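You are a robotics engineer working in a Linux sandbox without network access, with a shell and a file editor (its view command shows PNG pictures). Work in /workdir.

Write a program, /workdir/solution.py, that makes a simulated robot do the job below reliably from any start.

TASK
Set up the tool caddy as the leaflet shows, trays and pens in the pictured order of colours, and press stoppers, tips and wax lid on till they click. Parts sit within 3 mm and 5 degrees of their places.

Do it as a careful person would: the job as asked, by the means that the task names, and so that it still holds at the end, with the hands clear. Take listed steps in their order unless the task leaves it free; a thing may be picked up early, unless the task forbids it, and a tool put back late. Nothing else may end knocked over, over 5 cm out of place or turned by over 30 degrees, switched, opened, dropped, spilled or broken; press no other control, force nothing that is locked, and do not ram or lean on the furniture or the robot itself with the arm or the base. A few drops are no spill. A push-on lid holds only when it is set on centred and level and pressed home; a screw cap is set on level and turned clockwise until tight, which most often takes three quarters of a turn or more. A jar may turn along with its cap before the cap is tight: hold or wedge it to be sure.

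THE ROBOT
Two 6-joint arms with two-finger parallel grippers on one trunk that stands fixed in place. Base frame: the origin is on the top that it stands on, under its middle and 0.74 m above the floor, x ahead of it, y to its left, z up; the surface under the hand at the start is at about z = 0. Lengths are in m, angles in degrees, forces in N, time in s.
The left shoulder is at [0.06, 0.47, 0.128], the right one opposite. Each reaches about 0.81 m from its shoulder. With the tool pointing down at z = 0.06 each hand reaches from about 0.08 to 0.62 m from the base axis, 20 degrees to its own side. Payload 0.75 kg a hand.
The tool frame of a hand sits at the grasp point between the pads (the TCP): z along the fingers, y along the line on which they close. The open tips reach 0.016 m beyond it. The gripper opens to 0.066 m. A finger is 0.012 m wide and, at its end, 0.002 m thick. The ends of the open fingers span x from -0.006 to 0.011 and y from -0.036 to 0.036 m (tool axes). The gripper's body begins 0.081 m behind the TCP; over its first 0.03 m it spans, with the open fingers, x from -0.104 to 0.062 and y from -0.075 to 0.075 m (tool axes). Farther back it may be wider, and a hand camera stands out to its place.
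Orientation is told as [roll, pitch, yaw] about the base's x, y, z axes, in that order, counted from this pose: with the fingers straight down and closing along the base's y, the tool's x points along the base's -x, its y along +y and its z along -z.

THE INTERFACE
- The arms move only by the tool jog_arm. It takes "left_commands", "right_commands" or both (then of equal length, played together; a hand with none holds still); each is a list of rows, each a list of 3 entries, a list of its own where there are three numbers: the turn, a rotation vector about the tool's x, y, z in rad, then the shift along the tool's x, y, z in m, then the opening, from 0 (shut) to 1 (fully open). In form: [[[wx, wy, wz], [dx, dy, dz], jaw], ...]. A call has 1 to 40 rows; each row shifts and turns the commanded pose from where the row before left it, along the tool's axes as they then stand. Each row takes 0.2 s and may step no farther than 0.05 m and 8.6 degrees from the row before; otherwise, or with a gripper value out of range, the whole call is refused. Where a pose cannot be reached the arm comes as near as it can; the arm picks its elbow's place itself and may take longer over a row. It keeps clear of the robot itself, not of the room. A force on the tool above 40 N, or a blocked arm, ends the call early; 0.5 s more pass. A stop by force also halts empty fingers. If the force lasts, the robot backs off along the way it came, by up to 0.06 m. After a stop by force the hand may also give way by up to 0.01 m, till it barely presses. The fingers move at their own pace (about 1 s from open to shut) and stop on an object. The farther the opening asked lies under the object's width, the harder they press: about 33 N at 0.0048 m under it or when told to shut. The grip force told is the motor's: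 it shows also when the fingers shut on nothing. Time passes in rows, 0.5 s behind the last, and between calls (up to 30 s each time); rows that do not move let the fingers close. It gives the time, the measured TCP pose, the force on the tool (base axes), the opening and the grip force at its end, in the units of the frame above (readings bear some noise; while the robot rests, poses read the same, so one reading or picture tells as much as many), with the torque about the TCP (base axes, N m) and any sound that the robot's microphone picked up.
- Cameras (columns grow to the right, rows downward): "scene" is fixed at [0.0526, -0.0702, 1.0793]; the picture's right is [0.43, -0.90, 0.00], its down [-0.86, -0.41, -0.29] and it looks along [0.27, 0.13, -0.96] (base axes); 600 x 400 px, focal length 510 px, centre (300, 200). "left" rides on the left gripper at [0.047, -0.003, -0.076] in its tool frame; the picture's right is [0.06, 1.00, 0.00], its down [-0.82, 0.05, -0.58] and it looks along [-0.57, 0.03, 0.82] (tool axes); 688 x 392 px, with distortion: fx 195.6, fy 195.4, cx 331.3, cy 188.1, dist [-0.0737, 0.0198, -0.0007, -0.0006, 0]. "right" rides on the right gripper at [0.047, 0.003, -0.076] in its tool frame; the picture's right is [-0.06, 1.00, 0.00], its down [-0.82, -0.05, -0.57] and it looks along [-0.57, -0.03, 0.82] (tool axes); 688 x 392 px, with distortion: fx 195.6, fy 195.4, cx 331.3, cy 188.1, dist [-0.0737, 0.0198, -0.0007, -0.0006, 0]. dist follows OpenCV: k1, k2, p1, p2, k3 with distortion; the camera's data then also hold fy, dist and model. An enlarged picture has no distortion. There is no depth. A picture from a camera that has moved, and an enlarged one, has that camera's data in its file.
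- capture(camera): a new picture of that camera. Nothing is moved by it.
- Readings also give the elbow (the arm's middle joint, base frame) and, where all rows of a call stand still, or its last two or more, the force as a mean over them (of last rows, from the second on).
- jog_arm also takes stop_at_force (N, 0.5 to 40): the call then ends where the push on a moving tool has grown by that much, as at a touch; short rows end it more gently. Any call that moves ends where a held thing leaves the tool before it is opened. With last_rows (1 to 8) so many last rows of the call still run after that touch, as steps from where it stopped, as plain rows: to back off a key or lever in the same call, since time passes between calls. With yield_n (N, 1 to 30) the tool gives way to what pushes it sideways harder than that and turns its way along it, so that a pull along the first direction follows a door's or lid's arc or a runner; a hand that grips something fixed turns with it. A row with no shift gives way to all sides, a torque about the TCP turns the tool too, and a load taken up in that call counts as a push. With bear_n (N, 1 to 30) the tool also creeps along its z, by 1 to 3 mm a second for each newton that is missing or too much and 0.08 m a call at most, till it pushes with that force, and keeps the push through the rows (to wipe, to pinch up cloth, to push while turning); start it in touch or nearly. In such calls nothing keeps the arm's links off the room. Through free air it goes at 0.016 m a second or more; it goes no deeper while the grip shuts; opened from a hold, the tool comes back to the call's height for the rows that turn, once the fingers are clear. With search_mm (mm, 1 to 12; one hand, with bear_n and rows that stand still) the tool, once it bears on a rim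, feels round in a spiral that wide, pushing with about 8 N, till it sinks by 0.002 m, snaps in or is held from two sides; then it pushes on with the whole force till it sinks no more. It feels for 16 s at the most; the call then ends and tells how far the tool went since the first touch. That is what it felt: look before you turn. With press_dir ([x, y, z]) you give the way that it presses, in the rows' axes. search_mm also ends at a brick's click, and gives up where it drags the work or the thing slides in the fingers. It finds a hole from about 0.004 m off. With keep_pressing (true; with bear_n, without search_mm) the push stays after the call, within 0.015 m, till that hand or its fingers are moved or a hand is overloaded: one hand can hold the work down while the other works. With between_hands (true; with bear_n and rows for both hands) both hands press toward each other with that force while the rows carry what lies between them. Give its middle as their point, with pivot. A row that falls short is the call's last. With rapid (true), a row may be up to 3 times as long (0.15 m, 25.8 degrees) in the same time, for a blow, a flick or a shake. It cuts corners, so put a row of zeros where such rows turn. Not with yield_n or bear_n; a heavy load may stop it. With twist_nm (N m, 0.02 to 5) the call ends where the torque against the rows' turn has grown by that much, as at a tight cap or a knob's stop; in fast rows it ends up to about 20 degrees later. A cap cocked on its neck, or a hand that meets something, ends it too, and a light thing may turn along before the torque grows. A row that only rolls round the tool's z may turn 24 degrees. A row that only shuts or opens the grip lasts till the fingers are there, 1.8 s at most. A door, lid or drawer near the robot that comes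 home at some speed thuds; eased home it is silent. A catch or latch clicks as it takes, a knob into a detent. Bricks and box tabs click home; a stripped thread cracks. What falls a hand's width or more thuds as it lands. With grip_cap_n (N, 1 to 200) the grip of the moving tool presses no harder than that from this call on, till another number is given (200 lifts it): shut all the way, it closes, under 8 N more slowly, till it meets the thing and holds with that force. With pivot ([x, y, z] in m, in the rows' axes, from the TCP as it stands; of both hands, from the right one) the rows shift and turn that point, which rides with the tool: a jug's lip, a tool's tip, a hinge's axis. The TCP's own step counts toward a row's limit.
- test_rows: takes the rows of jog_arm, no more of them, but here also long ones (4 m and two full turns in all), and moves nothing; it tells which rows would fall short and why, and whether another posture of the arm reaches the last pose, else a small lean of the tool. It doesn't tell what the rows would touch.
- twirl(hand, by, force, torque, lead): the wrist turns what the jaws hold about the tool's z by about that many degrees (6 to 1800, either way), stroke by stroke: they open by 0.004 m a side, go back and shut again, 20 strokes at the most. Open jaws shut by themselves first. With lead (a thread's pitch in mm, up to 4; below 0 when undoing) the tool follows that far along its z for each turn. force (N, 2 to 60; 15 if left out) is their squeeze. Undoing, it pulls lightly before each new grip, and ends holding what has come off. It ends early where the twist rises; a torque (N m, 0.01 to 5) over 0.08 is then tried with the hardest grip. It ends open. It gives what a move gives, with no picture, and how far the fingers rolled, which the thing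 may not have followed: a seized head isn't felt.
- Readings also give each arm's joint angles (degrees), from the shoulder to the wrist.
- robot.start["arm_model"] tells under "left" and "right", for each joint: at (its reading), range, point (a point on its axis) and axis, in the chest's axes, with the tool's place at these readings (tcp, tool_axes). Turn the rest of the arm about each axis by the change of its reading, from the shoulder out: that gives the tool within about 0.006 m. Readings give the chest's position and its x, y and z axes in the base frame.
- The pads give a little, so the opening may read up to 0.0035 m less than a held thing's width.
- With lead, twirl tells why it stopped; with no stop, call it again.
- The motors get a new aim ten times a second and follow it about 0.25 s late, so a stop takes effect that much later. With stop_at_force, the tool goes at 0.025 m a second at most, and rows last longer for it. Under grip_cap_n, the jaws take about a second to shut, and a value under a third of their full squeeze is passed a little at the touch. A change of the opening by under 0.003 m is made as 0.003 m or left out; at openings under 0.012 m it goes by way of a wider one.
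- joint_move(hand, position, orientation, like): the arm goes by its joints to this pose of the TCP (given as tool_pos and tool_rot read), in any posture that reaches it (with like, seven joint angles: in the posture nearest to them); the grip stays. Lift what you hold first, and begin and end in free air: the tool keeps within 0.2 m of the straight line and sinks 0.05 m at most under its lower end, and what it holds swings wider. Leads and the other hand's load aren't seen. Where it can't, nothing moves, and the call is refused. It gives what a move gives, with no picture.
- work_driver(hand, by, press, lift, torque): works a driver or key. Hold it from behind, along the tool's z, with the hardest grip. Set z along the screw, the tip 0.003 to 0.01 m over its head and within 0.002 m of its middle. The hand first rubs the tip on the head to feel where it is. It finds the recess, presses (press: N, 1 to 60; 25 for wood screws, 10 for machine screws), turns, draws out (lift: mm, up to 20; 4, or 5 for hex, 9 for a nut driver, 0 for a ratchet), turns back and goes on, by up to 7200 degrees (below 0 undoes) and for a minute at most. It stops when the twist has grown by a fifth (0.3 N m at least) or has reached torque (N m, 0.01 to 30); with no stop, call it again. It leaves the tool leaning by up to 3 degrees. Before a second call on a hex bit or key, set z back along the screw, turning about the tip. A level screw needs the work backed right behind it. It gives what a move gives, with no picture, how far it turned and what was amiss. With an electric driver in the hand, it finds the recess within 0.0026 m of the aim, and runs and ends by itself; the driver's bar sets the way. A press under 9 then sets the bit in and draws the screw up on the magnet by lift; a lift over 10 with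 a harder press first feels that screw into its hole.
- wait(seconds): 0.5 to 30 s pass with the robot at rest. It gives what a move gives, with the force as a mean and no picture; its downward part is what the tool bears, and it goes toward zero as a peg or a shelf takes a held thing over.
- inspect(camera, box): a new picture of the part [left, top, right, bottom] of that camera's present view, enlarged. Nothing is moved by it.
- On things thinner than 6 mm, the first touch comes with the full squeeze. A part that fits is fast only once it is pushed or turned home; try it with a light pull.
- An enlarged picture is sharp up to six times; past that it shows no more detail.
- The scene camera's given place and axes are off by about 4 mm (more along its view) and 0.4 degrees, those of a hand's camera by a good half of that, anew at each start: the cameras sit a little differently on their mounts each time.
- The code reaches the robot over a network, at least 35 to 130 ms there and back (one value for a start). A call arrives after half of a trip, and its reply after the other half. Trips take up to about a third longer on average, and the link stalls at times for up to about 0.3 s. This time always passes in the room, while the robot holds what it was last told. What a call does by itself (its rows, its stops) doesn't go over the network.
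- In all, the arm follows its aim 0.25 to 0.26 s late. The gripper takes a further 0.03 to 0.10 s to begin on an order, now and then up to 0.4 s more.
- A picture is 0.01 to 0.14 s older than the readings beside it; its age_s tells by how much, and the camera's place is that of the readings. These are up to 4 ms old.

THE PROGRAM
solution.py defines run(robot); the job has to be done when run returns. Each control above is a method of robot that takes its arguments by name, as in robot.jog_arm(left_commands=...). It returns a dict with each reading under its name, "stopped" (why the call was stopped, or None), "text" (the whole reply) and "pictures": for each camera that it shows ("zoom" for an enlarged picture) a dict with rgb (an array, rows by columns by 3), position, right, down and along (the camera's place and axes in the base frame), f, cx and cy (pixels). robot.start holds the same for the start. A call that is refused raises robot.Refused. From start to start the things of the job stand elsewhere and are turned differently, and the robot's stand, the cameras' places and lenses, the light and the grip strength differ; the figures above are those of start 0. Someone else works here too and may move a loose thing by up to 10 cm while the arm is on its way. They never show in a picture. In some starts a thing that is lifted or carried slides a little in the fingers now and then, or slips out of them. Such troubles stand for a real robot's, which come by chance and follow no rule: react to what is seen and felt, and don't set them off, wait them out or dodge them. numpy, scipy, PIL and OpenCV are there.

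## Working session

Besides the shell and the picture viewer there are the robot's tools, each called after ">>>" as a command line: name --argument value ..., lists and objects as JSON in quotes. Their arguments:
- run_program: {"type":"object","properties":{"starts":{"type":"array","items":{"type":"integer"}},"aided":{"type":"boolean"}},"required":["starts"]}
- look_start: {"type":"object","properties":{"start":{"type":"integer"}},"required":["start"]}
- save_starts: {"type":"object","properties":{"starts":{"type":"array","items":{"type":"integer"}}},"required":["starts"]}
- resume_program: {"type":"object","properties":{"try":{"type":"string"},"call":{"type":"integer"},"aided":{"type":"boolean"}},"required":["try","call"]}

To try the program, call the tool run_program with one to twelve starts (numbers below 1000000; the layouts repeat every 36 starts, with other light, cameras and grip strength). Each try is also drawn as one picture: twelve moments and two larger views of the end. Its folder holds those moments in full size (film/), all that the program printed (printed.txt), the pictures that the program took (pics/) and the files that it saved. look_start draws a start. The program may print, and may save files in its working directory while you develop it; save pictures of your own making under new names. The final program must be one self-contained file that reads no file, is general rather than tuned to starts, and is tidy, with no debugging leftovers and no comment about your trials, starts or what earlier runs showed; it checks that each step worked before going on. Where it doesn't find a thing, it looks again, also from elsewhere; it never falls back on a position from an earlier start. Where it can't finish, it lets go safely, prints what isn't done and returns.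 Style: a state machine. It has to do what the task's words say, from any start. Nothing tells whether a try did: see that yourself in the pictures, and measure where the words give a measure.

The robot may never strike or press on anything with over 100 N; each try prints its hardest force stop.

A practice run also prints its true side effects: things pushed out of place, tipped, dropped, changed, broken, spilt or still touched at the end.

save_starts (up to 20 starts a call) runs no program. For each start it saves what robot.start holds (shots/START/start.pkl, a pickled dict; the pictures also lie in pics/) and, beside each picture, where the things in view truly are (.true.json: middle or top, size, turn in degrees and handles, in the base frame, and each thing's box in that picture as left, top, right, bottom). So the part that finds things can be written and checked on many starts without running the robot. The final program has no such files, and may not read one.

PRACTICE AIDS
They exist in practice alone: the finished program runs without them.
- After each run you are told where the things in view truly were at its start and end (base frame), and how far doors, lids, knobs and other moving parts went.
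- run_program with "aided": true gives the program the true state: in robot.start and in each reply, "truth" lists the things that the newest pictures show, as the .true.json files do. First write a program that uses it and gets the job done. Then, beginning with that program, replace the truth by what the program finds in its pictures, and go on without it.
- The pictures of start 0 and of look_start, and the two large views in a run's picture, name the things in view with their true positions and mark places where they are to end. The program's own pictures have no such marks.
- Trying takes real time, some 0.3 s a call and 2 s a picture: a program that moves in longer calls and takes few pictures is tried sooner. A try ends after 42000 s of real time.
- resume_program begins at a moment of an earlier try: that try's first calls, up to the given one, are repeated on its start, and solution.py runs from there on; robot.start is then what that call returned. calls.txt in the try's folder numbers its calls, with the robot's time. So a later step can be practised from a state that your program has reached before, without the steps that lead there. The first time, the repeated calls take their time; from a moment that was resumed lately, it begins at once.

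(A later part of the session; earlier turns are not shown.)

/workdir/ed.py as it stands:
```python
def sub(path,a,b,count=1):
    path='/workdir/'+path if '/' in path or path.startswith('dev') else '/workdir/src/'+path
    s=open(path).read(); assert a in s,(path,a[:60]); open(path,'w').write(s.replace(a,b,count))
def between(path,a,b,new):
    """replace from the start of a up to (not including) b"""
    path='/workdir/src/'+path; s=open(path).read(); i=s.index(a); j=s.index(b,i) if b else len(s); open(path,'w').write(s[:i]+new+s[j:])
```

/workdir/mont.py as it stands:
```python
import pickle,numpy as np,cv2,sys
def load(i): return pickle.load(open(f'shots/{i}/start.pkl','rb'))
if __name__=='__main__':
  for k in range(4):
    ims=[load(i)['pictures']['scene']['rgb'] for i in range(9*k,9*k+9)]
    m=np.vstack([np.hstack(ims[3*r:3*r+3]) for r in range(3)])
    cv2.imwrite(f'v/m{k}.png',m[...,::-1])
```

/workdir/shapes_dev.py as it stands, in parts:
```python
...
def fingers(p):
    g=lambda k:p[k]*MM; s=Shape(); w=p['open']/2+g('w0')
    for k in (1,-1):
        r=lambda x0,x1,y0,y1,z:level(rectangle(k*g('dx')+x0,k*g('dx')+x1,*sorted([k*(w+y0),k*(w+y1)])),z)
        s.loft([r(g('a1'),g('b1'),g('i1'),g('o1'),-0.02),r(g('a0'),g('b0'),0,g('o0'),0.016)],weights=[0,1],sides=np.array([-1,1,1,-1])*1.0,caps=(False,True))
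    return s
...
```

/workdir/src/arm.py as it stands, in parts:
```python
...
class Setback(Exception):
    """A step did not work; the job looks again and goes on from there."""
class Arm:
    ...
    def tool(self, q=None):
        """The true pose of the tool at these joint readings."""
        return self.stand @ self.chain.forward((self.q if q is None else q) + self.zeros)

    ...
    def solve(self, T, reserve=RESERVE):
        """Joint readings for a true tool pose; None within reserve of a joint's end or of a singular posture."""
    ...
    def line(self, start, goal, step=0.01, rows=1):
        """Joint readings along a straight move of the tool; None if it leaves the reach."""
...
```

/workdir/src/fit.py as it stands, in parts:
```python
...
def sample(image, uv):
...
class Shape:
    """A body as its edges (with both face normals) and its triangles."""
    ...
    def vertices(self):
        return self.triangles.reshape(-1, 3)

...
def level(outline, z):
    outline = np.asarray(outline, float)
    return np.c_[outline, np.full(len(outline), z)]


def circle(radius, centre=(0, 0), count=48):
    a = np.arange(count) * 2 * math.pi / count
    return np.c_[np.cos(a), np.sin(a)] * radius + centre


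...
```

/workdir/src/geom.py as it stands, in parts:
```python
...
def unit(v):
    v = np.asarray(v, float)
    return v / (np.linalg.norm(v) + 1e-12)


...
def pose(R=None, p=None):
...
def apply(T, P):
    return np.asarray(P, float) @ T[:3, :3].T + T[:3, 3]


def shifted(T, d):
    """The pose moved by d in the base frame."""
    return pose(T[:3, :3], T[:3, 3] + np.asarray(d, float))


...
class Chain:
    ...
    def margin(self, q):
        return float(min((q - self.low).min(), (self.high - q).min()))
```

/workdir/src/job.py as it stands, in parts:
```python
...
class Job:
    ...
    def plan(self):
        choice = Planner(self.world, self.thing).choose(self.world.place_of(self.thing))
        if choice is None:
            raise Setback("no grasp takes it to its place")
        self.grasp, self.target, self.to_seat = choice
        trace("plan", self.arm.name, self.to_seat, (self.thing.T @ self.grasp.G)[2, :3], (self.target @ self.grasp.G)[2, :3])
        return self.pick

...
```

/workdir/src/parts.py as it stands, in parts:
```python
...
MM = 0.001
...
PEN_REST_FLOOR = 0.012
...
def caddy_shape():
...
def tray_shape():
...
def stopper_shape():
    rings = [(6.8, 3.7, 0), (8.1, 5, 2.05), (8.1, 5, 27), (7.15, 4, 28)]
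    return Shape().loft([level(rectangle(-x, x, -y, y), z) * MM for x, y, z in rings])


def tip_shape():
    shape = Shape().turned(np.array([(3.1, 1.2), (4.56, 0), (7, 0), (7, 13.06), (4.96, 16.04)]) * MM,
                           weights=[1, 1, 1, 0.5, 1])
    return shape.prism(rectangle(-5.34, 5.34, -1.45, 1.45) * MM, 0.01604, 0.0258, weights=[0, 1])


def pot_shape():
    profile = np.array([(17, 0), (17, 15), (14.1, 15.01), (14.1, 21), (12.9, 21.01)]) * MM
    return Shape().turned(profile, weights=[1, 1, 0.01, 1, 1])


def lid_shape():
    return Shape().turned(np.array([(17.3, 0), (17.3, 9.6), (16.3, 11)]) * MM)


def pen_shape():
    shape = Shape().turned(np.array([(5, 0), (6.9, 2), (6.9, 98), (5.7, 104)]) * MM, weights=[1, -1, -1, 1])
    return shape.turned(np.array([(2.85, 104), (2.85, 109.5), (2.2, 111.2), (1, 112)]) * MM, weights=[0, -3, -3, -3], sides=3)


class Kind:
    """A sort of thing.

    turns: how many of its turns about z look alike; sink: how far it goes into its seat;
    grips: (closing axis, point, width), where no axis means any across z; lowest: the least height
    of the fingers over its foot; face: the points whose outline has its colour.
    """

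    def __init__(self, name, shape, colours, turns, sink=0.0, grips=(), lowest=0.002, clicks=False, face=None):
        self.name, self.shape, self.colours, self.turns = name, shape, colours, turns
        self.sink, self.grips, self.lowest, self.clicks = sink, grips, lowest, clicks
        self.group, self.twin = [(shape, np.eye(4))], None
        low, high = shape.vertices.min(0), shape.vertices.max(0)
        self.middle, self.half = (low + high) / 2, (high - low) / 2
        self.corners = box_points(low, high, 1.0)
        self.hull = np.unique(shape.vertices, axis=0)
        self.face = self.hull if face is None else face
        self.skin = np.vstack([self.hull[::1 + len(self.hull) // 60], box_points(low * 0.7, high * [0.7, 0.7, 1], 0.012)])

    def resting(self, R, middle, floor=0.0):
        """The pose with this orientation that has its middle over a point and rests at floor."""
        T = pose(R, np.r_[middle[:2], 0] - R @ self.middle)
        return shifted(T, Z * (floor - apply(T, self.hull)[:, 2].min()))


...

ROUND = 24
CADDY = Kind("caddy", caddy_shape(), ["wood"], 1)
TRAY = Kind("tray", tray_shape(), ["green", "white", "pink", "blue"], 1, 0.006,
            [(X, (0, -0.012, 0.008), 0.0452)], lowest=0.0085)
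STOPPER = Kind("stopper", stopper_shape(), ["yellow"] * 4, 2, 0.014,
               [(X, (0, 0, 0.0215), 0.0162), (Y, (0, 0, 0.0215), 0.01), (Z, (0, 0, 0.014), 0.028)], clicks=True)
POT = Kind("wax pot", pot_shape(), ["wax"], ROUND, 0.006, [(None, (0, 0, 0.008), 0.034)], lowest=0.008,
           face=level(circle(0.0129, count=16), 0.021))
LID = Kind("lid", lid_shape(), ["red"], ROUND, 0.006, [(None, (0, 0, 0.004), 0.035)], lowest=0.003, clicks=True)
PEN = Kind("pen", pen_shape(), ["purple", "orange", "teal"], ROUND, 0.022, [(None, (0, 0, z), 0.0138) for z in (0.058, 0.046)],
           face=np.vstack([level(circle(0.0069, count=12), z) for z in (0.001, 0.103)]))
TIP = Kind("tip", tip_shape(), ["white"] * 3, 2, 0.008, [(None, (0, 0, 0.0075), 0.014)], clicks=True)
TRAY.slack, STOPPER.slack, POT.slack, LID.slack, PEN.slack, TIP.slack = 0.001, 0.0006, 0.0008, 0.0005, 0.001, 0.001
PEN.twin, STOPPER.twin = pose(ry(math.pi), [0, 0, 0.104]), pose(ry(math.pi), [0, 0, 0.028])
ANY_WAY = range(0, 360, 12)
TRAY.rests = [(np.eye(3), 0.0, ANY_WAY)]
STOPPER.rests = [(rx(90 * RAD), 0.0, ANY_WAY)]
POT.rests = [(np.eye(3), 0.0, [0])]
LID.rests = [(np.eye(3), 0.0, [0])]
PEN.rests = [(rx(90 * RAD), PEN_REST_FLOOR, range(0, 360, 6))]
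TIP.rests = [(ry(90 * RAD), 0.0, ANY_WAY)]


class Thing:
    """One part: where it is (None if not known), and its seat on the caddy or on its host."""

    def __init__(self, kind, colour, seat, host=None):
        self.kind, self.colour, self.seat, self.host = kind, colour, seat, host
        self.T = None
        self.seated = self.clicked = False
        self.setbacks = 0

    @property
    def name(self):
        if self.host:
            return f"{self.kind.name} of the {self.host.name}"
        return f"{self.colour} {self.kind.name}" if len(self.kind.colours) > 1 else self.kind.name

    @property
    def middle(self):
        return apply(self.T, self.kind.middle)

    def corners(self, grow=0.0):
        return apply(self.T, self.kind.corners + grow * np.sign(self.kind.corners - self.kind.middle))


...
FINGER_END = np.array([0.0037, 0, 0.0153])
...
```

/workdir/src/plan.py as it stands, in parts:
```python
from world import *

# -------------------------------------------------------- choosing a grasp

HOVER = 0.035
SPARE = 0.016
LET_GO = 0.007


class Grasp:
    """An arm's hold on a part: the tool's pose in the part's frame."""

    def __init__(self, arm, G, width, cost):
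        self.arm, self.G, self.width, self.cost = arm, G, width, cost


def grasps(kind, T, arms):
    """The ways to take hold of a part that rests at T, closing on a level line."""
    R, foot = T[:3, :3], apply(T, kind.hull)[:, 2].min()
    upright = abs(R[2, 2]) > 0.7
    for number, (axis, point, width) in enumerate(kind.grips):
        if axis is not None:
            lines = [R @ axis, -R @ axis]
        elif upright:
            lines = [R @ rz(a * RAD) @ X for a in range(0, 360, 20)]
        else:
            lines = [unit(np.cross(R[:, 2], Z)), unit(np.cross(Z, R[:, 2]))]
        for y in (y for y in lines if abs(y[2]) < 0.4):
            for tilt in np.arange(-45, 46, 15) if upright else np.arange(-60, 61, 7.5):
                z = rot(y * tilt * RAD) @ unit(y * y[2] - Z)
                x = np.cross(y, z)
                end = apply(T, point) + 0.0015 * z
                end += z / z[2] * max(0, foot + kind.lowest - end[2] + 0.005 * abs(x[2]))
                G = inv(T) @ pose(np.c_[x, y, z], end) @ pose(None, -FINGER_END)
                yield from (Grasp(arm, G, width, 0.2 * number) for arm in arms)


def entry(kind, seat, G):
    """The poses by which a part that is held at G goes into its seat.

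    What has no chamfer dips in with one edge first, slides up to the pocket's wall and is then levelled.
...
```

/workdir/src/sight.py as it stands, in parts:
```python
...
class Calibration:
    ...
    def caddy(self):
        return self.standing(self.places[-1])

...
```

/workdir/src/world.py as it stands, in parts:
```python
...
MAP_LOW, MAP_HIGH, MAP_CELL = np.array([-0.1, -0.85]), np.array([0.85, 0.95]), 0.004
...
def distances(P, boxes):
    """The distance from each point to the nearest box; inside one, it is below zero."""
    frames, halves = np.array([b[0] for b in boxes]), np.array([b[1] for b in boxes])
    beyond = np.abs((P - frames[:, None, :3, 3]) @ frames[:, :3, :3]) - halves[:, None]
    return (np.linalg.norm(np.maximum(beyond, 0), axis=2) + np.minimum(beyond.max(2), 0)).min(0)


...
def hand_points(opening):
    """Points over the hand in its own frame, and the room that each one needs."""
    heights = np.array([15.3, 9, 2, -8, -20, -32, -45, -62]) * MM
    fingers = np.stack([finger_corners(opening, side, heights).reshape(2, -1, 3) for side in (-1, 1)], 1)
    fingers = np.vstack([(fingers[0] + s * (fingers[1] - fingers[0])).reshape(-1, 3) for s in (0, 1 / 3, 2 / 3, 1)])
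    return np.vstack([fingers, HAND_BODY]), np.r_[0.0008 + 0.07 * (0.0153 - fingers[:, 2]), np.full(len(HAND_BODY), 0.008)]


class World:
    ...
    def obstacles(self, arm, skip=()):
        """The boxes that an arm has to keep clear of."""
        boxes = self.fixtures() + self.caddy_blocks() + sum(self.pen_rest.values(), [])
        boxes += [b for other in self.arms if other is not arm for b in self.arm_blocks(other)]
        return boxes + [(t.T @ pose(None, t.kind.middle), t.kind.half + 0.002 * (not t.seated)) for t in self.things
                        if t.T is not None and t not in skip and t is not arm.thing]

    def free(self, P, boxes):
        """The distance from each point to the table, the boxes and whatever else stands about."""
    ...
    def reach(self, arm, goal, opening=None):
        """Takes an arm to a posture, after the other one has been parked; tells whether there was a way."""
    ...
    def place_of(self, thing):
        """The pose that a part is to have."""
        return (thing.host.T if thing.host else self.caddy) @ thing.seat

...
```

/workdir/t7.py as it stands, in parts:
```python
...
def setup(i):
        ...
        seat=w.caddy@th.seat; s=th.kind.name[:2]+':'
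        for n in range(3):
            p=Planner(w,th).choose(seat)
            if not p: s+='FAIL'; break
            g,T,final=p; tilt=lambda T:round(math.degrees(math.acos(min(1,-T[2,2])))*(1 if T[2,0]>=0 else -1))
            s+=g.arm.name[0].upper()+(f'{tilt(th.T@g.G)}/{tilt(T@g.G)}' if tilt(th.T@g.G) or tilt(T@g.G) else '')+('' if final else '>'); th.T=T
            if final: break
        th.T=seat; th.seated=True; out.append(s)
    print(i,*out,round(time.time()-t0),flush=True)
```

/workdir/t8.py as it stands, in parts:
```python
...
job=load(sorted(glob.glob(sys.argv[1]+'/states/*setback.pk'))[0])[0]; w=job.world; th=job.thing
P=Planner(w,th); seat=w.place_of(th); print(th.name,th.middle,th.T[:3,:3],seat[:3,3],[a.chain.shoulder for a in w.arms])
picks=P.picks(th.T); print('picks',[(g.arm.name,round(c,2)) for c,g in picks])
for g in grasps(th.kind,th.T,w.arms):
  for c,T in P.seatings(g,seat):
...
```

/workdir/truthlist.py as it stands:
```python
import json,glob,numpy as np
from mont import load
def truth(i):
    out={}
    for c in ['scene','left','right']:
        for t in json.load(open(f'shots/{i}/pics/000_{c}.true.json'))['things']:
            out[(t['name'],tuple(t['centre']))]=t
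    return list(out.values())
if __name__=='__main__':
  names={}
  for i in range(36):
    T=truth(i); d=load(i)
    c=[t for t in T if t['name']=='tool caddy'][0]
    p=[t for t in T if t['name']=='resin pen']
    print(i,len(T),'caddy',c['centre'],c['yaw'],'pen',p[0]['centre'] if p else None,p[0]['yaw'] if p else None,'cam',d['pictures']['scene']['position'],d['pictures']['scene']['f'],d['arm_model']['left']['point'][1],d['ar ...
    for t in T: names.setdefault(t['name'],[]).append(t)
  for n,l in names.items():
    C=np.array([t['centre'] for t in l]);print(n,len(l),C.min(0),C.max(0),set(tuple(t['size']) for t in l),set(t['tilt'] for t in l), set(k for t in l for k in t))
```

View /workdir/v/a.png

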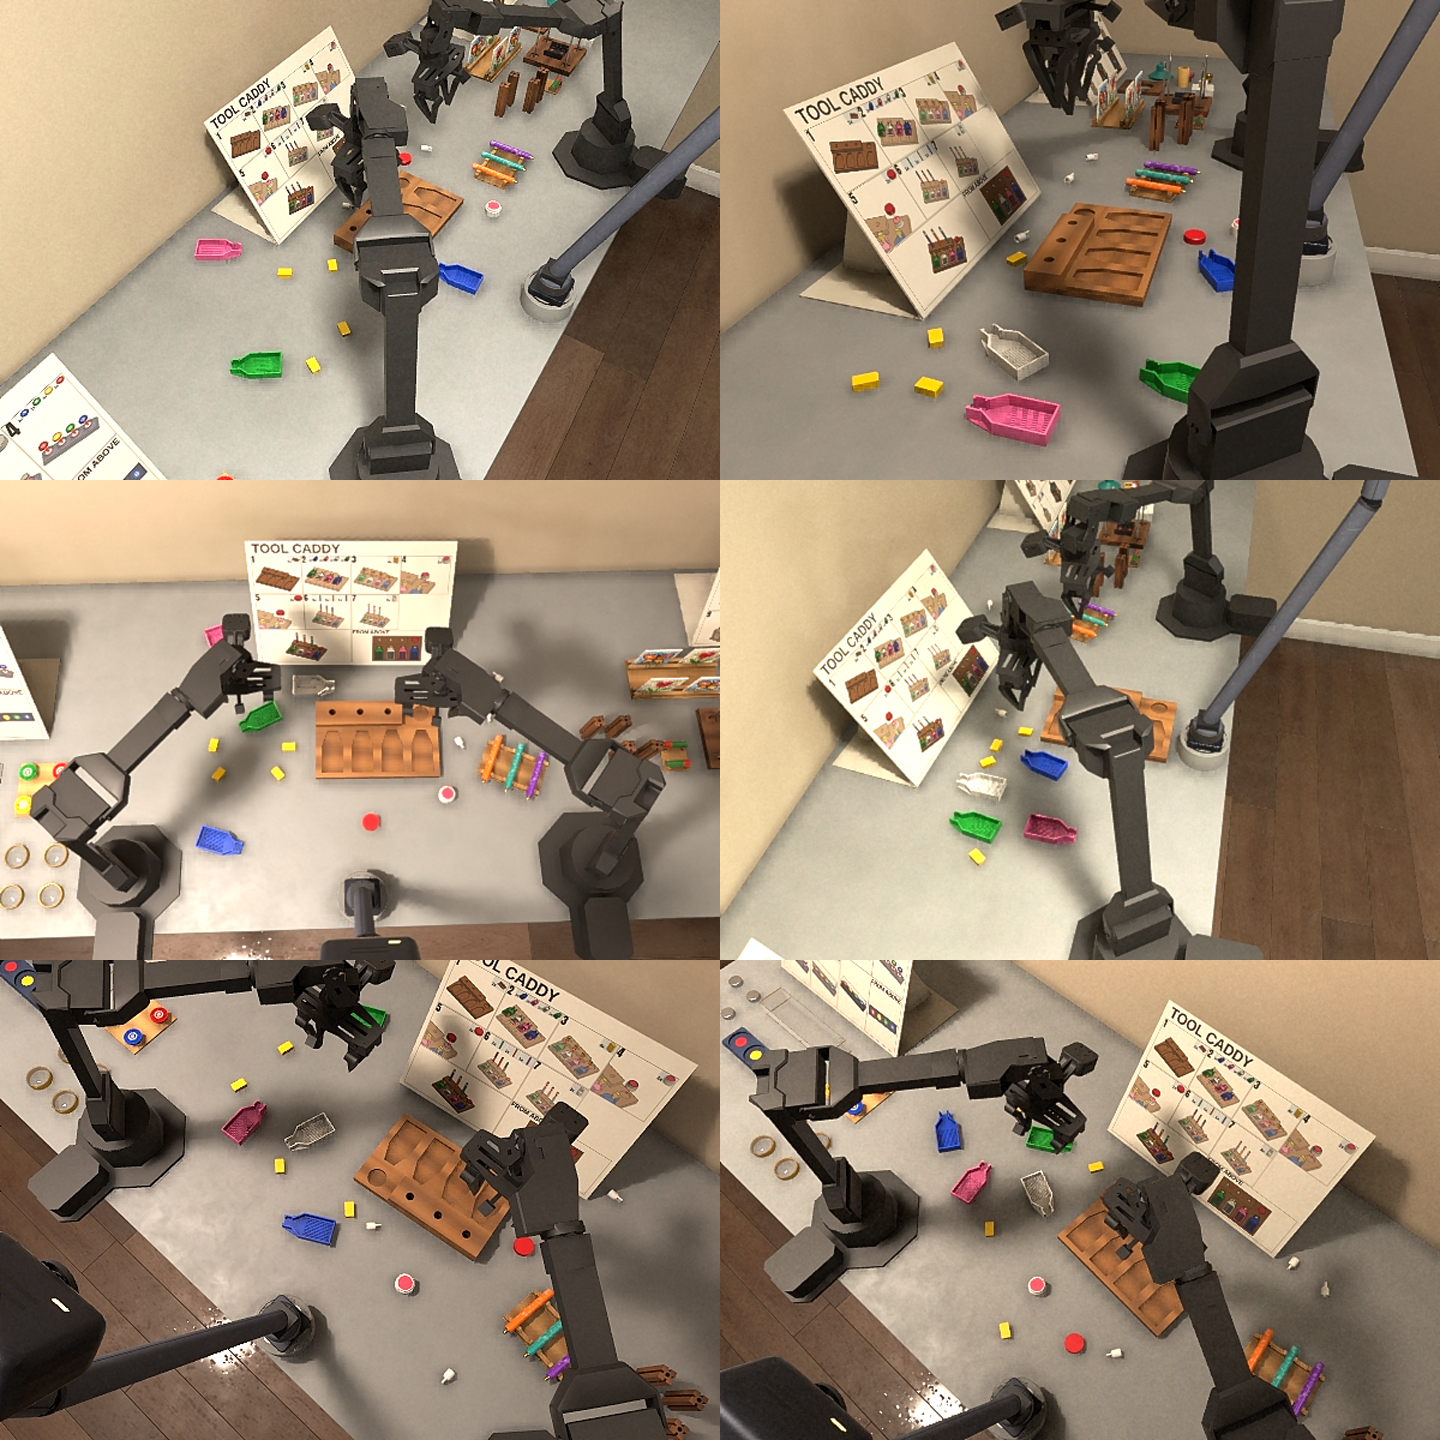

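```bash
cd /workdir && cat > e1.py <<'EOF'
from ed import *
between('parts.py','def lid_shape','def pen_shape','''def lid_shape():
    profile = np.array([(0.5, 9), (14.4, 8.99), (14.41, 0), (17.3, 0), (17.3, 9.6), (16.3, 11)]) * MM
    return Shape().turned(profile, weights=[0, 0, 1, 1, 1, 1], sides=np.array([[0], [0], [0], [1], [1]]))


''')
between('parts.py','class Kind','class Thing','''ROUND = 24
ANY_WAY = range(0, 360, 12)
UPRIGHT, UPSIDE_DOWN, ON_Y, ON_X = np.eye(3), rx(180 * RAD), rx(90 * RAD), ry(90 * RAD)


class Kind:
    """A sort of thing.

    turns: how many of its turns about z look alike; sink: how far it goes into its seat;
    slack: how far off it may be aimed; lowest: the least height of the fingers over its foot;
    grips: (closing axis, point, width, cost), where no axis means any across z;
    rests: (orientation, floor, headings to try), the usual one first;
    twins: poses that look much like its own; face: the points whose outline has its colour.
    """

    def __init__(self, name, shape, colours, turns, sink=0.0, slack=0.001, lowest=0.002, clicks=False,
                 grips=(), rests=(), twins=(), face=None):
        self.name, self.shape, self.colours, self.turns = name, shape, colours, turns
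        self.sink, self.slack, self.lowest, self.clicks = sink, slack, lowest, clicks
        self.grips, self.rests, self.twins = grips, rests, twins
        self.group = [(shape, np.eye(4))]
        low, high = shape.vertices.min(0), shape.vertices.max(0)
        self.middle, self.half = (low + high) / 2, (high - low) / 2
        self.corners = box_points(low, high, 1.0)
        self.hull = np.unique(shape.vertices, axis=0)
        self.face = self.hull if face is None else face
        self.skin = np.vstack([self.hull[::1 + len(self.hull) // 60],
                               box_points(low * 0.7, high * [0.7, 0.7, 1], 0.012)])

    def resting(self, R, middle, floor=0.0):
        """The pose with this orientation that has its middle over a point and rests at floor."""
        T = pose(R, np.r_[middle[:2], 0] - R @ self.middle)
        return shifted(T, Z * (floor - apply(T, self.hull)[:, 2].min()))

    def alike(self, T):
        """The poses that can't be told from T."""
        return [T @ pose(rz(2 * math.pi * k / self.turns)) for k in range(self.turns)]

    def stands(self, R):
        """Whether it stays as it is when it is put down in this orientation."""
        return any(T[2, :3] @ rest[2] > 0.95 for T in self.alike(pose(R)) for rest, _, _ in self.rests)


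def box_points(low, high, spacing):
    """Points over the surface of a box, its corners included."""
    axes = [np.linspace(a, b, math.ceil((b - a) / spacing) + 1) for a, b in zip(low, high)]
    grid = np.stack(np.meshgrid(*axes), -1).reshape(-1, 3)
    return grid[(np.isclose(grid, low) | np.isclose(grid, high)).any(1)]


CADDY = Kind("caddy", caddy_shape(), ["wood"], 1)
TRAY = Kind("tray", tray_shape(), ["green", "white", "pink", "blue"], 1, sink=0.006, lowest=0.0085,
            grips=[(X, (0, -0.012, 0.008), 0.0452, 0), (X, (0, 0.037, 0.008), 0.0211, 0.8),
                   (Y, (0, -0.0449, 0.008), 0.0022, 1.2)],
            rests=[(R, 0.0, ANY_WAY) for R in (UPRIGHT, UPSIDE_DOWN, ON_Y, ON_X, ON_X.T)])
STOPPER = Kind("stopper", stopper_shape(), ["yellow"] * 4, 2, sink=0.014, slack=0.0006, clicks=True,
               grips=[(X, (0, 0, 0.0215), 0.0162, 0), (Y, (0, 0, 0.0215), 0.01, 0.2), (Z, (0, 0, 0.014), 0.028, 0.4)],
               rests=[(R, 0.0, ANY_WAY) for R in (ON_Y, ON_X, UPRIGHT)] + [(UPSIDE_DOWN, 0.0, [])],
               twins=[pose(ry(math.pi), [0, 0, 0.028])])
POT = Kind("wax pot", pot_shape(), ["wax"], ROUND, sink=0.006, slack=0.0008, lowest=0.008,
           grips=[(None, (0, 0, 0.008), 0.034, 0)], face=level(circle(0.0129, count=16), 0.021),
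           rests=[(UPRIGHT, 0.0, [0]), (UPSIDE_DOWN, 0.0, [0]), (ON_Y, 0.0, ANY_WAY)])
LID = Kind("lid", lid_shape(), ["red"], ROUND, sink=0.006, slack=0.0005, lowest=0.003, clicks=True,
           grips=[(None, (0, 0, 0.005), 0.035, 0)],
           rests=[(UPRIGHT, 0.0, [0]), (UPSIDE_DOWN, 0.0, [0]), (ON_Y, 0.0, ANY_WAY)])
PEN = Kind("pen", pen_shape(), ["purple", "orange", "teal"], ROUND, sink=0.022,
           grips=[(None, (0, 0, z), 0.0138, cost) for z, cost in ((0.058, 0), (0.046, 0.2), (0.072, 0.3))],
           rests=[(ON_Y, floor, range(0, 360, 6)) for floor in (PEN_REST_FLOOR, 0.0)],
           twins=[pose(ry(math.pi), [0, 0, 0.104])],
           face=np.vstack([level(circle(0.0069, count=12), z) for z in (0.001, 0.103)]))
TIP = Kind("tip", tip_shape(), ["white"] * 3, 2, sink=0.008, clicks=True,
           grips=[(None, (0, 0, 0.0075), 0.014, 0), (Z, (0, 0, 0.0129), 0.0258, 0.6)],
           rests=[(ON_X, 0.0, ANY_WAY), (UPRIGHT, 0.0, ANY_WAY)],
           twins=[pose(rz(a * RAD)) for a in range(30, 180, 30)])


''')
open('/workdir/src/plan.py','w').write('''from world import *

# -------------------------------------------------------- choosing a grasp

HOVER = 0.035
SPARES = (0.016, 0.009)
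LET_GO = 0.007


class Grasp:
    """An arm's hold on a part: the tool's pose in the part's frame, and how the open hand comes to it."""

    def __init__(self, arm, G, width, cost):
        self.arm, self.G, self.width, self.cost = arm, G, width, cost
        self.spare = self.way = None


def grasps(kind, T, arms):
    """The ways to take hold of a part that rests at T, closing on a level line."""
    R, foot = T[:3, :3], apply(T, kind.hull)[:, 2].min()
    upright = abs(R[2, 2]) > 0.7
    for axis, point, width, cost in kind.grips:
        if axis is not None:
            lines = [R @ axis, -R @ axis]
        elif upright:
            lines = [R @ rz(a * RAD) @ X for a in range(0, 360, 20)]
        else:
            lines = [unit(np.cross(R[:, 2], Z)), unit(np.cross(Z, R[:, 2]))]
        for y in (y for y in lines if abs(y[2]) < 0.4):
            for tilt in np.arange(-45, 46, 15) if len(lines) > 2 else np.arange(-60, 61, 7.5):
                z = rot(y * tilt * RAD) @ unit(y * y[2] - Z)
                x = np.cross(y, z)
                end = apply(T, point) + 0.0015 * z
                end += Z * max(0, foot + kind.lowest - end[2] + 0.005 * abs(x[2]))
                G = inv(T) @ pose(np.c_[x, y, z], end) @ pose(None, -FINGER_END)
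                yield from (Grasp(arm, G, width, cost) for arm in arms)


def entry(kind, seat, G):
    """The poses by which a part that is held at G goes into its seat.

    What has no chamfer dips in with one edge first, slides up to the pocket's wall and is then levelled.
    """
    if kind not in (TRAY, POT):
        return [shifted(seat, h * seat[:3, 2]) for h in (kind.sink + 0.002, kind.sink - 0.002, 0.003)]
    ahead = Y if kind is TRAY else unit(np.cross(G[:3, 1], Z))
    ahead = -ahead if kind is POT and ahead @ G[:3, 2] < 0 else ahead
    edge, axis = ahead * kind.half[1], np.cross(Z, ahead)
    steps = ([(8, -4, 8.5), (8, -4, 2.5), (7, 0, 1.5), (3.5, 0.6, 0.5), (0, 0.3, 0)] if kind is TRAY else
             [(15, -4, 8.5), (15, -4, 3.5), (13, -0.3, 2.5), (0, 0, 0.5)])
    return [seat @ pose(rot(axis * tilt * RAD), edge + (on * ahead + up * Z) * MM) @ pose(None, -edge)
            for tilt, on, up in steps]


def strain(arm, tool):
    """The cost of working at a tool pose; infinite out of reach."""
    q = arm.solve(tool) if tool[2, 2] < -0.45 else None
    if q is None:
        return math.inf
    near_limit = np.array([55 * RAD - q[2], 30 * RAD - q[4], 15 * RAD - arm.chain.margin(q), abs(q[3]) - 100 * RAD])
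    return math.acos(min(1, -tool[2, 2])) ** 2 + 5 * (np.maximum(near_limit, 0) ** 2).sum()


def cheapest(options, count=None):
    """The options (cost first) that are possible at all, cheapest first."""
    return sorted((o for o in options if o[0] < math.inf), key=lambda o: o[0])[:count]


class Planner:
    """Picks the arm, the grasp and where the part goes next: its seat, or a better spot on the table."""

    def __init__(self, world, thing):
        self.world, self.thing, self.kind = world, thing, thing.kind
        self.seat = world.place_of(thing)
        self.boxes = {arm: world.obstacles(arm, [thing]) for arm in world.arms}

    def clear(self, grasp, poses, spare, least=0.0):
        """Whether the hand can go through the poses of the part with its fingers that much apart."""
        arm = grasp.arm
        path = [arm.solve(T @ grasp.G) for T in poses]
        return (all(q is not None for q in path) and np.abs(np.diff(path, axis=0)).max() < 0.5
                and all(self.world.room(arm, q, self.boxes[arm], grasp.width + spare) >= least for q in path))

    def approach(self, grasp, T, spare):
        """The direction from which the hand can come to the part at T: from above, else along the fingers."""
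        for way in (Z, -(T @ grasp.G)[:3, 2]):
            if self.clear(grasp, [shifted(T, way * h) for h in (0, HOVER / 2, HOVER)], spare):
                return way
        return None

    def enters(self, grasp, T):
        """Whether the hand can take the part into its seat at T, let go and leave."""
        poses, rise = entry(self.kind, T, grasp.G), self.kind.sink + 0.03
        return (self.clear(grasp, [shifted(T, Z * h) for h in (0, rise / 2, rise)], LET_GO)
                and self.clear(grasp, [shifted(poses[0], 0.01 * Z)] + poses, 0.0, -0.001))

    def picks(self):
        """The grasps that work on the part where it lies, cheapest first."""
        T, found = self.thing.T, []
        for cost, grasp in cheapest((g.cost + strain(g.arm, T @ g.G), g) for g in grasps(self.kind, T, self.world.arms)):
            for k, grasp.spare in enumerate(SPARES):
                grasp.way = self.approach(grasp, T, grasp.spare)
                if grasp.way is not None:
                    found.append((cost + 0.3 * k, grasp))
                    break
        return cheapest(found)

    def seatings(self, grasp):
        """The part's poses in its seat that this grasp can reach, cheapest first, each with its cost."""
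        if abs(grasp.G[2, 1]) > 0.5:
            return []
        return cheapest((strain(grasp.arm, T @ grasp.G) + 0.4 * max(0, -(T @ grasp.G)[2, 0]), T)
                        for T in self.kind.alike(self.seat))

    def seating(self, grasp):
        return next((o for o in self.seatings(grasp) if self.enters(grasp, o[1])), None)

    def direct(self, picks):
        """The cheapest grasp that takes the part to its seat: cost, grasp and the part's pose there."""
        best = (math.inf, None, None)
        for cost, grasp in picks:
            if cost > best[0]:
                break
            options = self.seatings(grasp)
            found = options and cost + options[0][0] < best[0] and self.seating(grasp)
            if found and cost + found[0] < best[0]:
                best = cost + found[0], grasp, found[1]
        return best

    def spots(self, R, count):
        """Poses on free parts of the table, turned at random about the upright."""
        world = self.world
        places = level(world.random.uniform([0.12, -0.4], [0.52, 0.5], (8 * count, 2)), 0)
        boxes = self.boxes[world.arms[0]] + self.boxes[world.arms[1]]
        room = np.minimum(distances(places, boxes), sample(world.clutter, (places[:, :2] - MAP_LOW) / MAP_CELL))
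        places = places[room > np.linalg.norm(self.kind.half) + 0.025][:count]
        return [self.kind.resting(rz(world.random.uniform(0, 2 * math.pi)) @ R, p) for p in places]

    def by_table(self, picks, R):
        """The cheapest move to a spot where the part rests in orientation R and from which it can go to its seat."""
        spots = self.spots(R, 300)
        finals = [(self.seating(g), g) for g in grasps(self.kind, pose(R), self.world.arms)]
        finals = cheapest(((found[0] + g.cost, g) for found, g in finals if found), 40)
        options = []
        for T in spots:
            firsts, seconds = (cheapest(((cost + strain(g.arm, T @ g.G), g) for cost, g in leg), 3)
                               for leg in (picks[:40], finals))
            far = np.linalg.norm(T[:3, 3] - self.thing.T[:3, 3]) + np.linalg.norm(T[:3, 3] - self.seat[:3, 3])
            options += [(a + b + 0.5 * far + 0.7, first, second, T) for a, first in firsts for b, second in seconds]
        for cost, first, second, T in cheapest(options, 600):
            if self.approach(first, T, LET_GO) is not None and self.approach(second, T, SPARES[0] + 0.01) is not None:
                return cost, first, T
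        return math.inf, None, None

    def nearer(self, picks, R):
        """A move to an easy spot near the arm's own foot, in which a part that is upside down is laid on its side."""
        options = []
        for cost, grasp in picks[:60]:
            turns = [R] if R[2, 2] > -0.7 else [R @ rot(grasp.G[:3, 1] * a * RAD) for a in (-90, 90)]
            home = grasp.arm.chain.shoulder * [0, 0.5, 0] + [0.27, 0, 0]
            options += [(cost + strain(grasp.arm, T @ grasp.G) + 3 * np.linalg.norm(T[:3, 3] - home), grasp, T)
                        for turned in turns if self.kind.stands(turned) for T in self.spots(turned, 30)]
        return next((o for o in cheapest(options, 300) if self.approach(o[1], o[2], LET_GO) is not None),
                    (math.inf, None, None))

    def choose(self, picks):
        """The grasp, the part's next pose, and whether that is its seat."""
        direct, R = self.direct(picks), self.kind.levelled(self.thing.T[:3, :3])
        best = direct if direct[0] < 2.2 else min(direct, self.by_table(picks, R), key=lambda o: o[0])
        if best[1] is None:
            best = self.nearer(picks, R)
        if best[1] is None:
            raise Setback("no grasp takes it to its place")
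        return best[1], best[2], best is direct
''')
sub('parts.py','''    def stands(self, R):
        """Whether it stays as it is when it is put down in this orientation."""
        return any(T[2, :3] @ rest[2] > 0.95 for T in self.alike(pose(R)) for rest, _, _ in self.rests)
''','''    def levelled(self, R):
        """The nearest orientation in which it stays when it is put down."""
        ups = [T[:3, :3] @ rest[2] for T in self.alike(np.eye(4)) for rest, _, _ in self.rests]
        if any(axis is None for axis, *_ in self.grips):
            ups.append(unit(R[2] * [1, 1, 0]))
        up = R @ max(ups, key=lambda up: up @ R[2])
        return rot(unit(np.cross(up, Z)) * math.acos(min(1.0, up[2]))) @ R

    def stands(self, R):
        return self.levelled(R)[2] @ R[2] > 0.95
''')
s=open('t7.py').read()
s=s.replace("p=Planner(w,th).choose(seat)\n            if not p: s+='FAIL'; break","P=Planner(w,th)\n            try: p=P.choose(P.picks())\n            except Setback: s+='FAIL'; break").replace("for n in range(3)","for n in range(4)")
s=s.replace("s+=g.arm.name[0].upper()+","s+=g.arm.name[0].upper()+(f'<{g.width*1000:.0f}>' if g.cost>0.35 else '')+('' if g.way[2]==1 else '~')+('' if g.spare>0.01 else '!')+")
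s=s.replace("th.seated=True; out.append(s)","th.seated=True; out+=[s] if any(c in s for c in 'F<~!') or s.count('>')>1 else ['+' if '>' in s else '.']")
open('t7.py','w').write(s)
EOF
python3 e1.py; export OMP_NUM_THREADS=1 OPENBLAS_NUM_THREADS=1; (python3 t7.py $(seq 0 17) > a.txt & python3 t7.py $(seq 18 35) > b.txt; wait); cat a.txt b.txt
```

```text
0 . . . . . + + + . . . . . . . 5
1 . . . . . . . + . + . + . . . 6
2 . . tr:L<2>23/23>R . . . . + . . . . . ti:FAIL . 6
3 . . . . st:L<28>30/30>L-45/45 + + + . . . . + . . 5
4 . . . tr:R<2>23/23 . + . + . . + . . . . 6
5 . . . . + . . . . . . . + + + 7
6 . . . . . . . + . . . . + + + 7
7 . . . . . . . . . . . . + . + 5
8 . . . . + . + . . . . . ti:FAIL . . 5
9 . . . . . . st:R!-45/45 + . + . . . . . 6
10 . . . . + . . . . + . . . . . 5
11 . . . . . . st:L<28>>L-45/45 . . . . . ti:L<26>-8/-8>L-45/45 . . 5
12 . . . . . . + + . . . . . . . 5
13 . tr:L<2> . tr:L<2>23/23 . . . + . . . . . . . 4
14 . . . . + . . + . . . . . . . 5
15 . . . . . + + . . . . . . ti:R!-45/45 + 5
16 . . . . . . . + . . . . . . . 4
17 . . . tr:L<21>8/8 . + st:R!-45/45 st:L-8/-8>L>L>L-8/-8> . . . . . + . 11
18 . . . . . . . . . + . . ti:R<26>8/8>R-52/38 . + 6
19 . . . . . . . + . . . . . . . 4
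20 . . . tr:L<2>15/15 + . . + . . . . . . . 5
21 . . . . . . . + . . . . . . . 4
22 . . . tr:L<2>15/15 . . . . . + . + . . . 6
23 . . . . . + . . . + . . . . + 6
24 . . . . . . . + . + . . . . . 6
25 . . . . . + + . . . . . . + . 5
26 . . . tr:L<2>15/15 . . . + . . . . ti:FAIL + + 6
27 . . . tr:L<2>15/15 . . + st:R!-45/45 . . . . . . . 5
28 . . . + st:R!30/-60 + . + . . . . . . . 7
29 tr:L<2>23/23 . . . . . . . . . . . ti:R<26>-8/-8>R-45/45 . + 5
30 tr:L-8/-8>L<2>45/45 . . . + + . + . . . . + . . 9
31 . . . tr:L<2>15/15 . . + . . . . . + . . 5
32 . . . . . . + . . . . . . . . 4
33 . . . tr:L<2>-15/-15 . st:FAIL + + . + . + . . . 7
34 . . . . . . + . . . . . . . . 4
35 . . . tr:L<2>15/15 . . st:L!>L-45/45 . . . . . . . . 4
```

```bash
cd /workdir && cat > t6.py <<'EOF'
from t7 import *
def why(w,P,g,T,spare):
    arm=g.arm; out=[]
    for h in (0,0.035):
        q=arm.solve(shifted(T@g.G,Z*h))
        if q is None: out.append('unreach'); continue
        pts,need=hand_points(g.width+spare); W=apply(arm.tool(q),pts); r=w.free(W,P.boxes[arm])-need; k=r.argmin()
        b=int(np.argmin([distances(W[k:k+1],[x])[0] for x in P.boxes[arm]]))
        out.append(f'{r[k]*1000:.1f}@{(pts[k]*1000).round()}box{P.boxes[arm][b][0][:3,3].round(2)}')
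    return out
for i in map(int,sys.argv[1:]):
    w=setup(i)
    for th in w.things:
        seat=w.caddy@th.seat; P=Planner(w,th); picks=P.picks()
        if not picks:
            print(i,th.kind.name,th.middle.round(3),'axis',th.T[:3,2].round(2),'in leaf',apply(inv(w.leaflet),th.middle).round(3),'in caddy',apply(inv(w.caddy),th.middle).round(3))
            G=[g for g in grasps(th.kind,th.T,w.arms) if g.arm.solve(th.T@g.G) is not None]
            for wd in set(g.width for g in G):
                g=max([g for g in G if g.width==wd],key=lambda g:w.room(g.arm,g.arm.solve(th.T@g.G),P.boxes[g.arm],g.width+0.009))
                print('   ',wd,g.arm.name,(th.T@g.G)[:3,2].round(2),why(w,P,g,th.T,0.009))
        elif not any(P.seating(g) for g in grasps(th.kind,th.T,w.arms)):
            print(i,th.kind.name,'seat',seat[:3,3])
            o=[(w.room(g.arm,g.arm.solve(T@g.G),P.boxes[g.arm],g.width+0.007),g,T) for g in grasps(th.kind,th.T,w.arms) for c,T in P.seatings(g)]
            for r,g,T in sorted(o,key=lambda o:-o[0])[:5]: print('   ',g.width,g.arm.name,(T@g.G)[:3,2].round(2),why(w,P,g,T,0.007))
        th.T=seat; th.seated=True
EOF
export OMP_NUM_THREADS=1; python3 t6.py 2 8 26 17 33 | sed 's/  */ /g'
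```

```text
2 tip [ 0.47 -0.004 0.007] axis [-0.95 -0.33 0. ] in leaf [-0.035 -0.024 0.048] in caddy [-0.027 0.12 0.007]
 0.0258 left [ 0.08 -0.24 -0.97] ['-9.5@[ -8. 59. -80.]box[0.41 0.01 0.07]', '-4.7@[ -9. 45. -62.]box[0.41 0.01 0.07]']
 0.014 right [ 0.36 0.12 -0.92] ['-7.6@[ 25. 39. -104.]box[0.41 0.01 0.07]', '-5.8@[ 25. 20. -80.]box[0.41 0.01 0.07]']
8 tip [0.415 0.022 0.007] axis [-0.45 -0.89 0. ] in leaf [ 0.037 -0.011 0.025] in caddy [0.008 0.135 0.007]
 0.0258 left [-0. -0. -1.] ['-5.2@[ -86. -9. -106.]box[0.34 0.07 0.07]', '15.5@[-29. 45. -45.]box[0.34 0.01 0.07]']
 0.014 left [ 0.06 0.12 -0.99] ['-7.5@[ 25. 78. -80.]box[0.59 0.05 0.09]', '0.6@[-25. -58. -80.]box[0.34 0.01 0.07]']
26 tip [ 0.446 -0.043 0.007] axis [-1. 0.05 0. ] in leaf [ 0.044 -0.021 0.043] in caddy [0.023 0.116 0.007]
 0.0258 right [ 0.03 0.5 -0.87] ['-5.0@[ -4. -35. -20.]box[0.39 0.02 0.02]', '0.3@[ 29. -45. -45.]box[ 0.39 -0.04 0.07]']
 0.014 right [-0. 0. -1.] ['-5.2@[ -67. 9. -106.]box[ 0.39 -0.04 0.07]', '19.3@[-29. 18. -45.]box[ 0.39 -0.04 0.07]']
33 stopper [ 0.448 -0.026 0.005] axis [-0.82 0.57 0. ] in leaf [-0.019 -0.036 0.065] in caddy [0.006 0.118 0.005]
 0.0162 right [-0.11 0.07 -0.99] ['2.1@[-1. 14. 15.]box[ 0.33 -0.02 0.01]', 'unreach']
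 0.028 right [ 0.07 0.11 -0.99] ['-0.3@[ 16. 36. -20.]box[0.39 0.02 0.02]', '14.7@[10. 23. 9.]box[0.39 0.02 0.02]']
```

```bash
cd /workdir && cat > t13.py <<'EOF'
from t7 import *
w=setup(17)
for th in w.things[:7]: th.T=w.caddy@th.seat; th.seated=True
th=w.things[7]; P=Planner(w,th); picks=P.picks(); R=th.kind.levelled(th.T[:3,:3])
print(len(picks),[(g.arm.name,round(c,2)) for c,g in picks[:45:4]])
for g in grasps(th.kind,pose(R),w.arms):
    f=P.seating(g)
    if f: print(g.arm.name,g.width,f[0],(f[1]@g.G)[:3,2],(pose(R)@g.G)[:3,2], g.arm.solve(f[1]@g.G)/RAD)
EOF
export OMP_NUM_THREADS=1; python3 t13.py
```

```text
48 [('left', np.float64(0.0)), ('left', np.float64(0.02)), ('left', np.float64(0.14)), ('left', np.float64(0.27)), ('right', np.float64(0.39)), ('left', np.float64(0.42)), ('right', np.float64(0.43)), ('left', np.float64(0.47)), ('right', np.float64(0.61)), ('left', np.float64(0.62)), ('left', np.float64(0.83)), ('left', np.float64(1.02))]
right 0.0162 0.6295486262586032 [ 0.     0.5   -0.866] [ 0.0604  0.8639 -0.5   ] [ 82.1489   6.5895 124.1182  11.5759  19.8993 -17.7117]
right 0.0162 0.46705327209229164 [ 0.     0.5   -0.866] [ 0.0604  0.8639 -0.5   ] [ 81.9896   6.1133 125.731   12.4782  18.8125 161.2207]
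```

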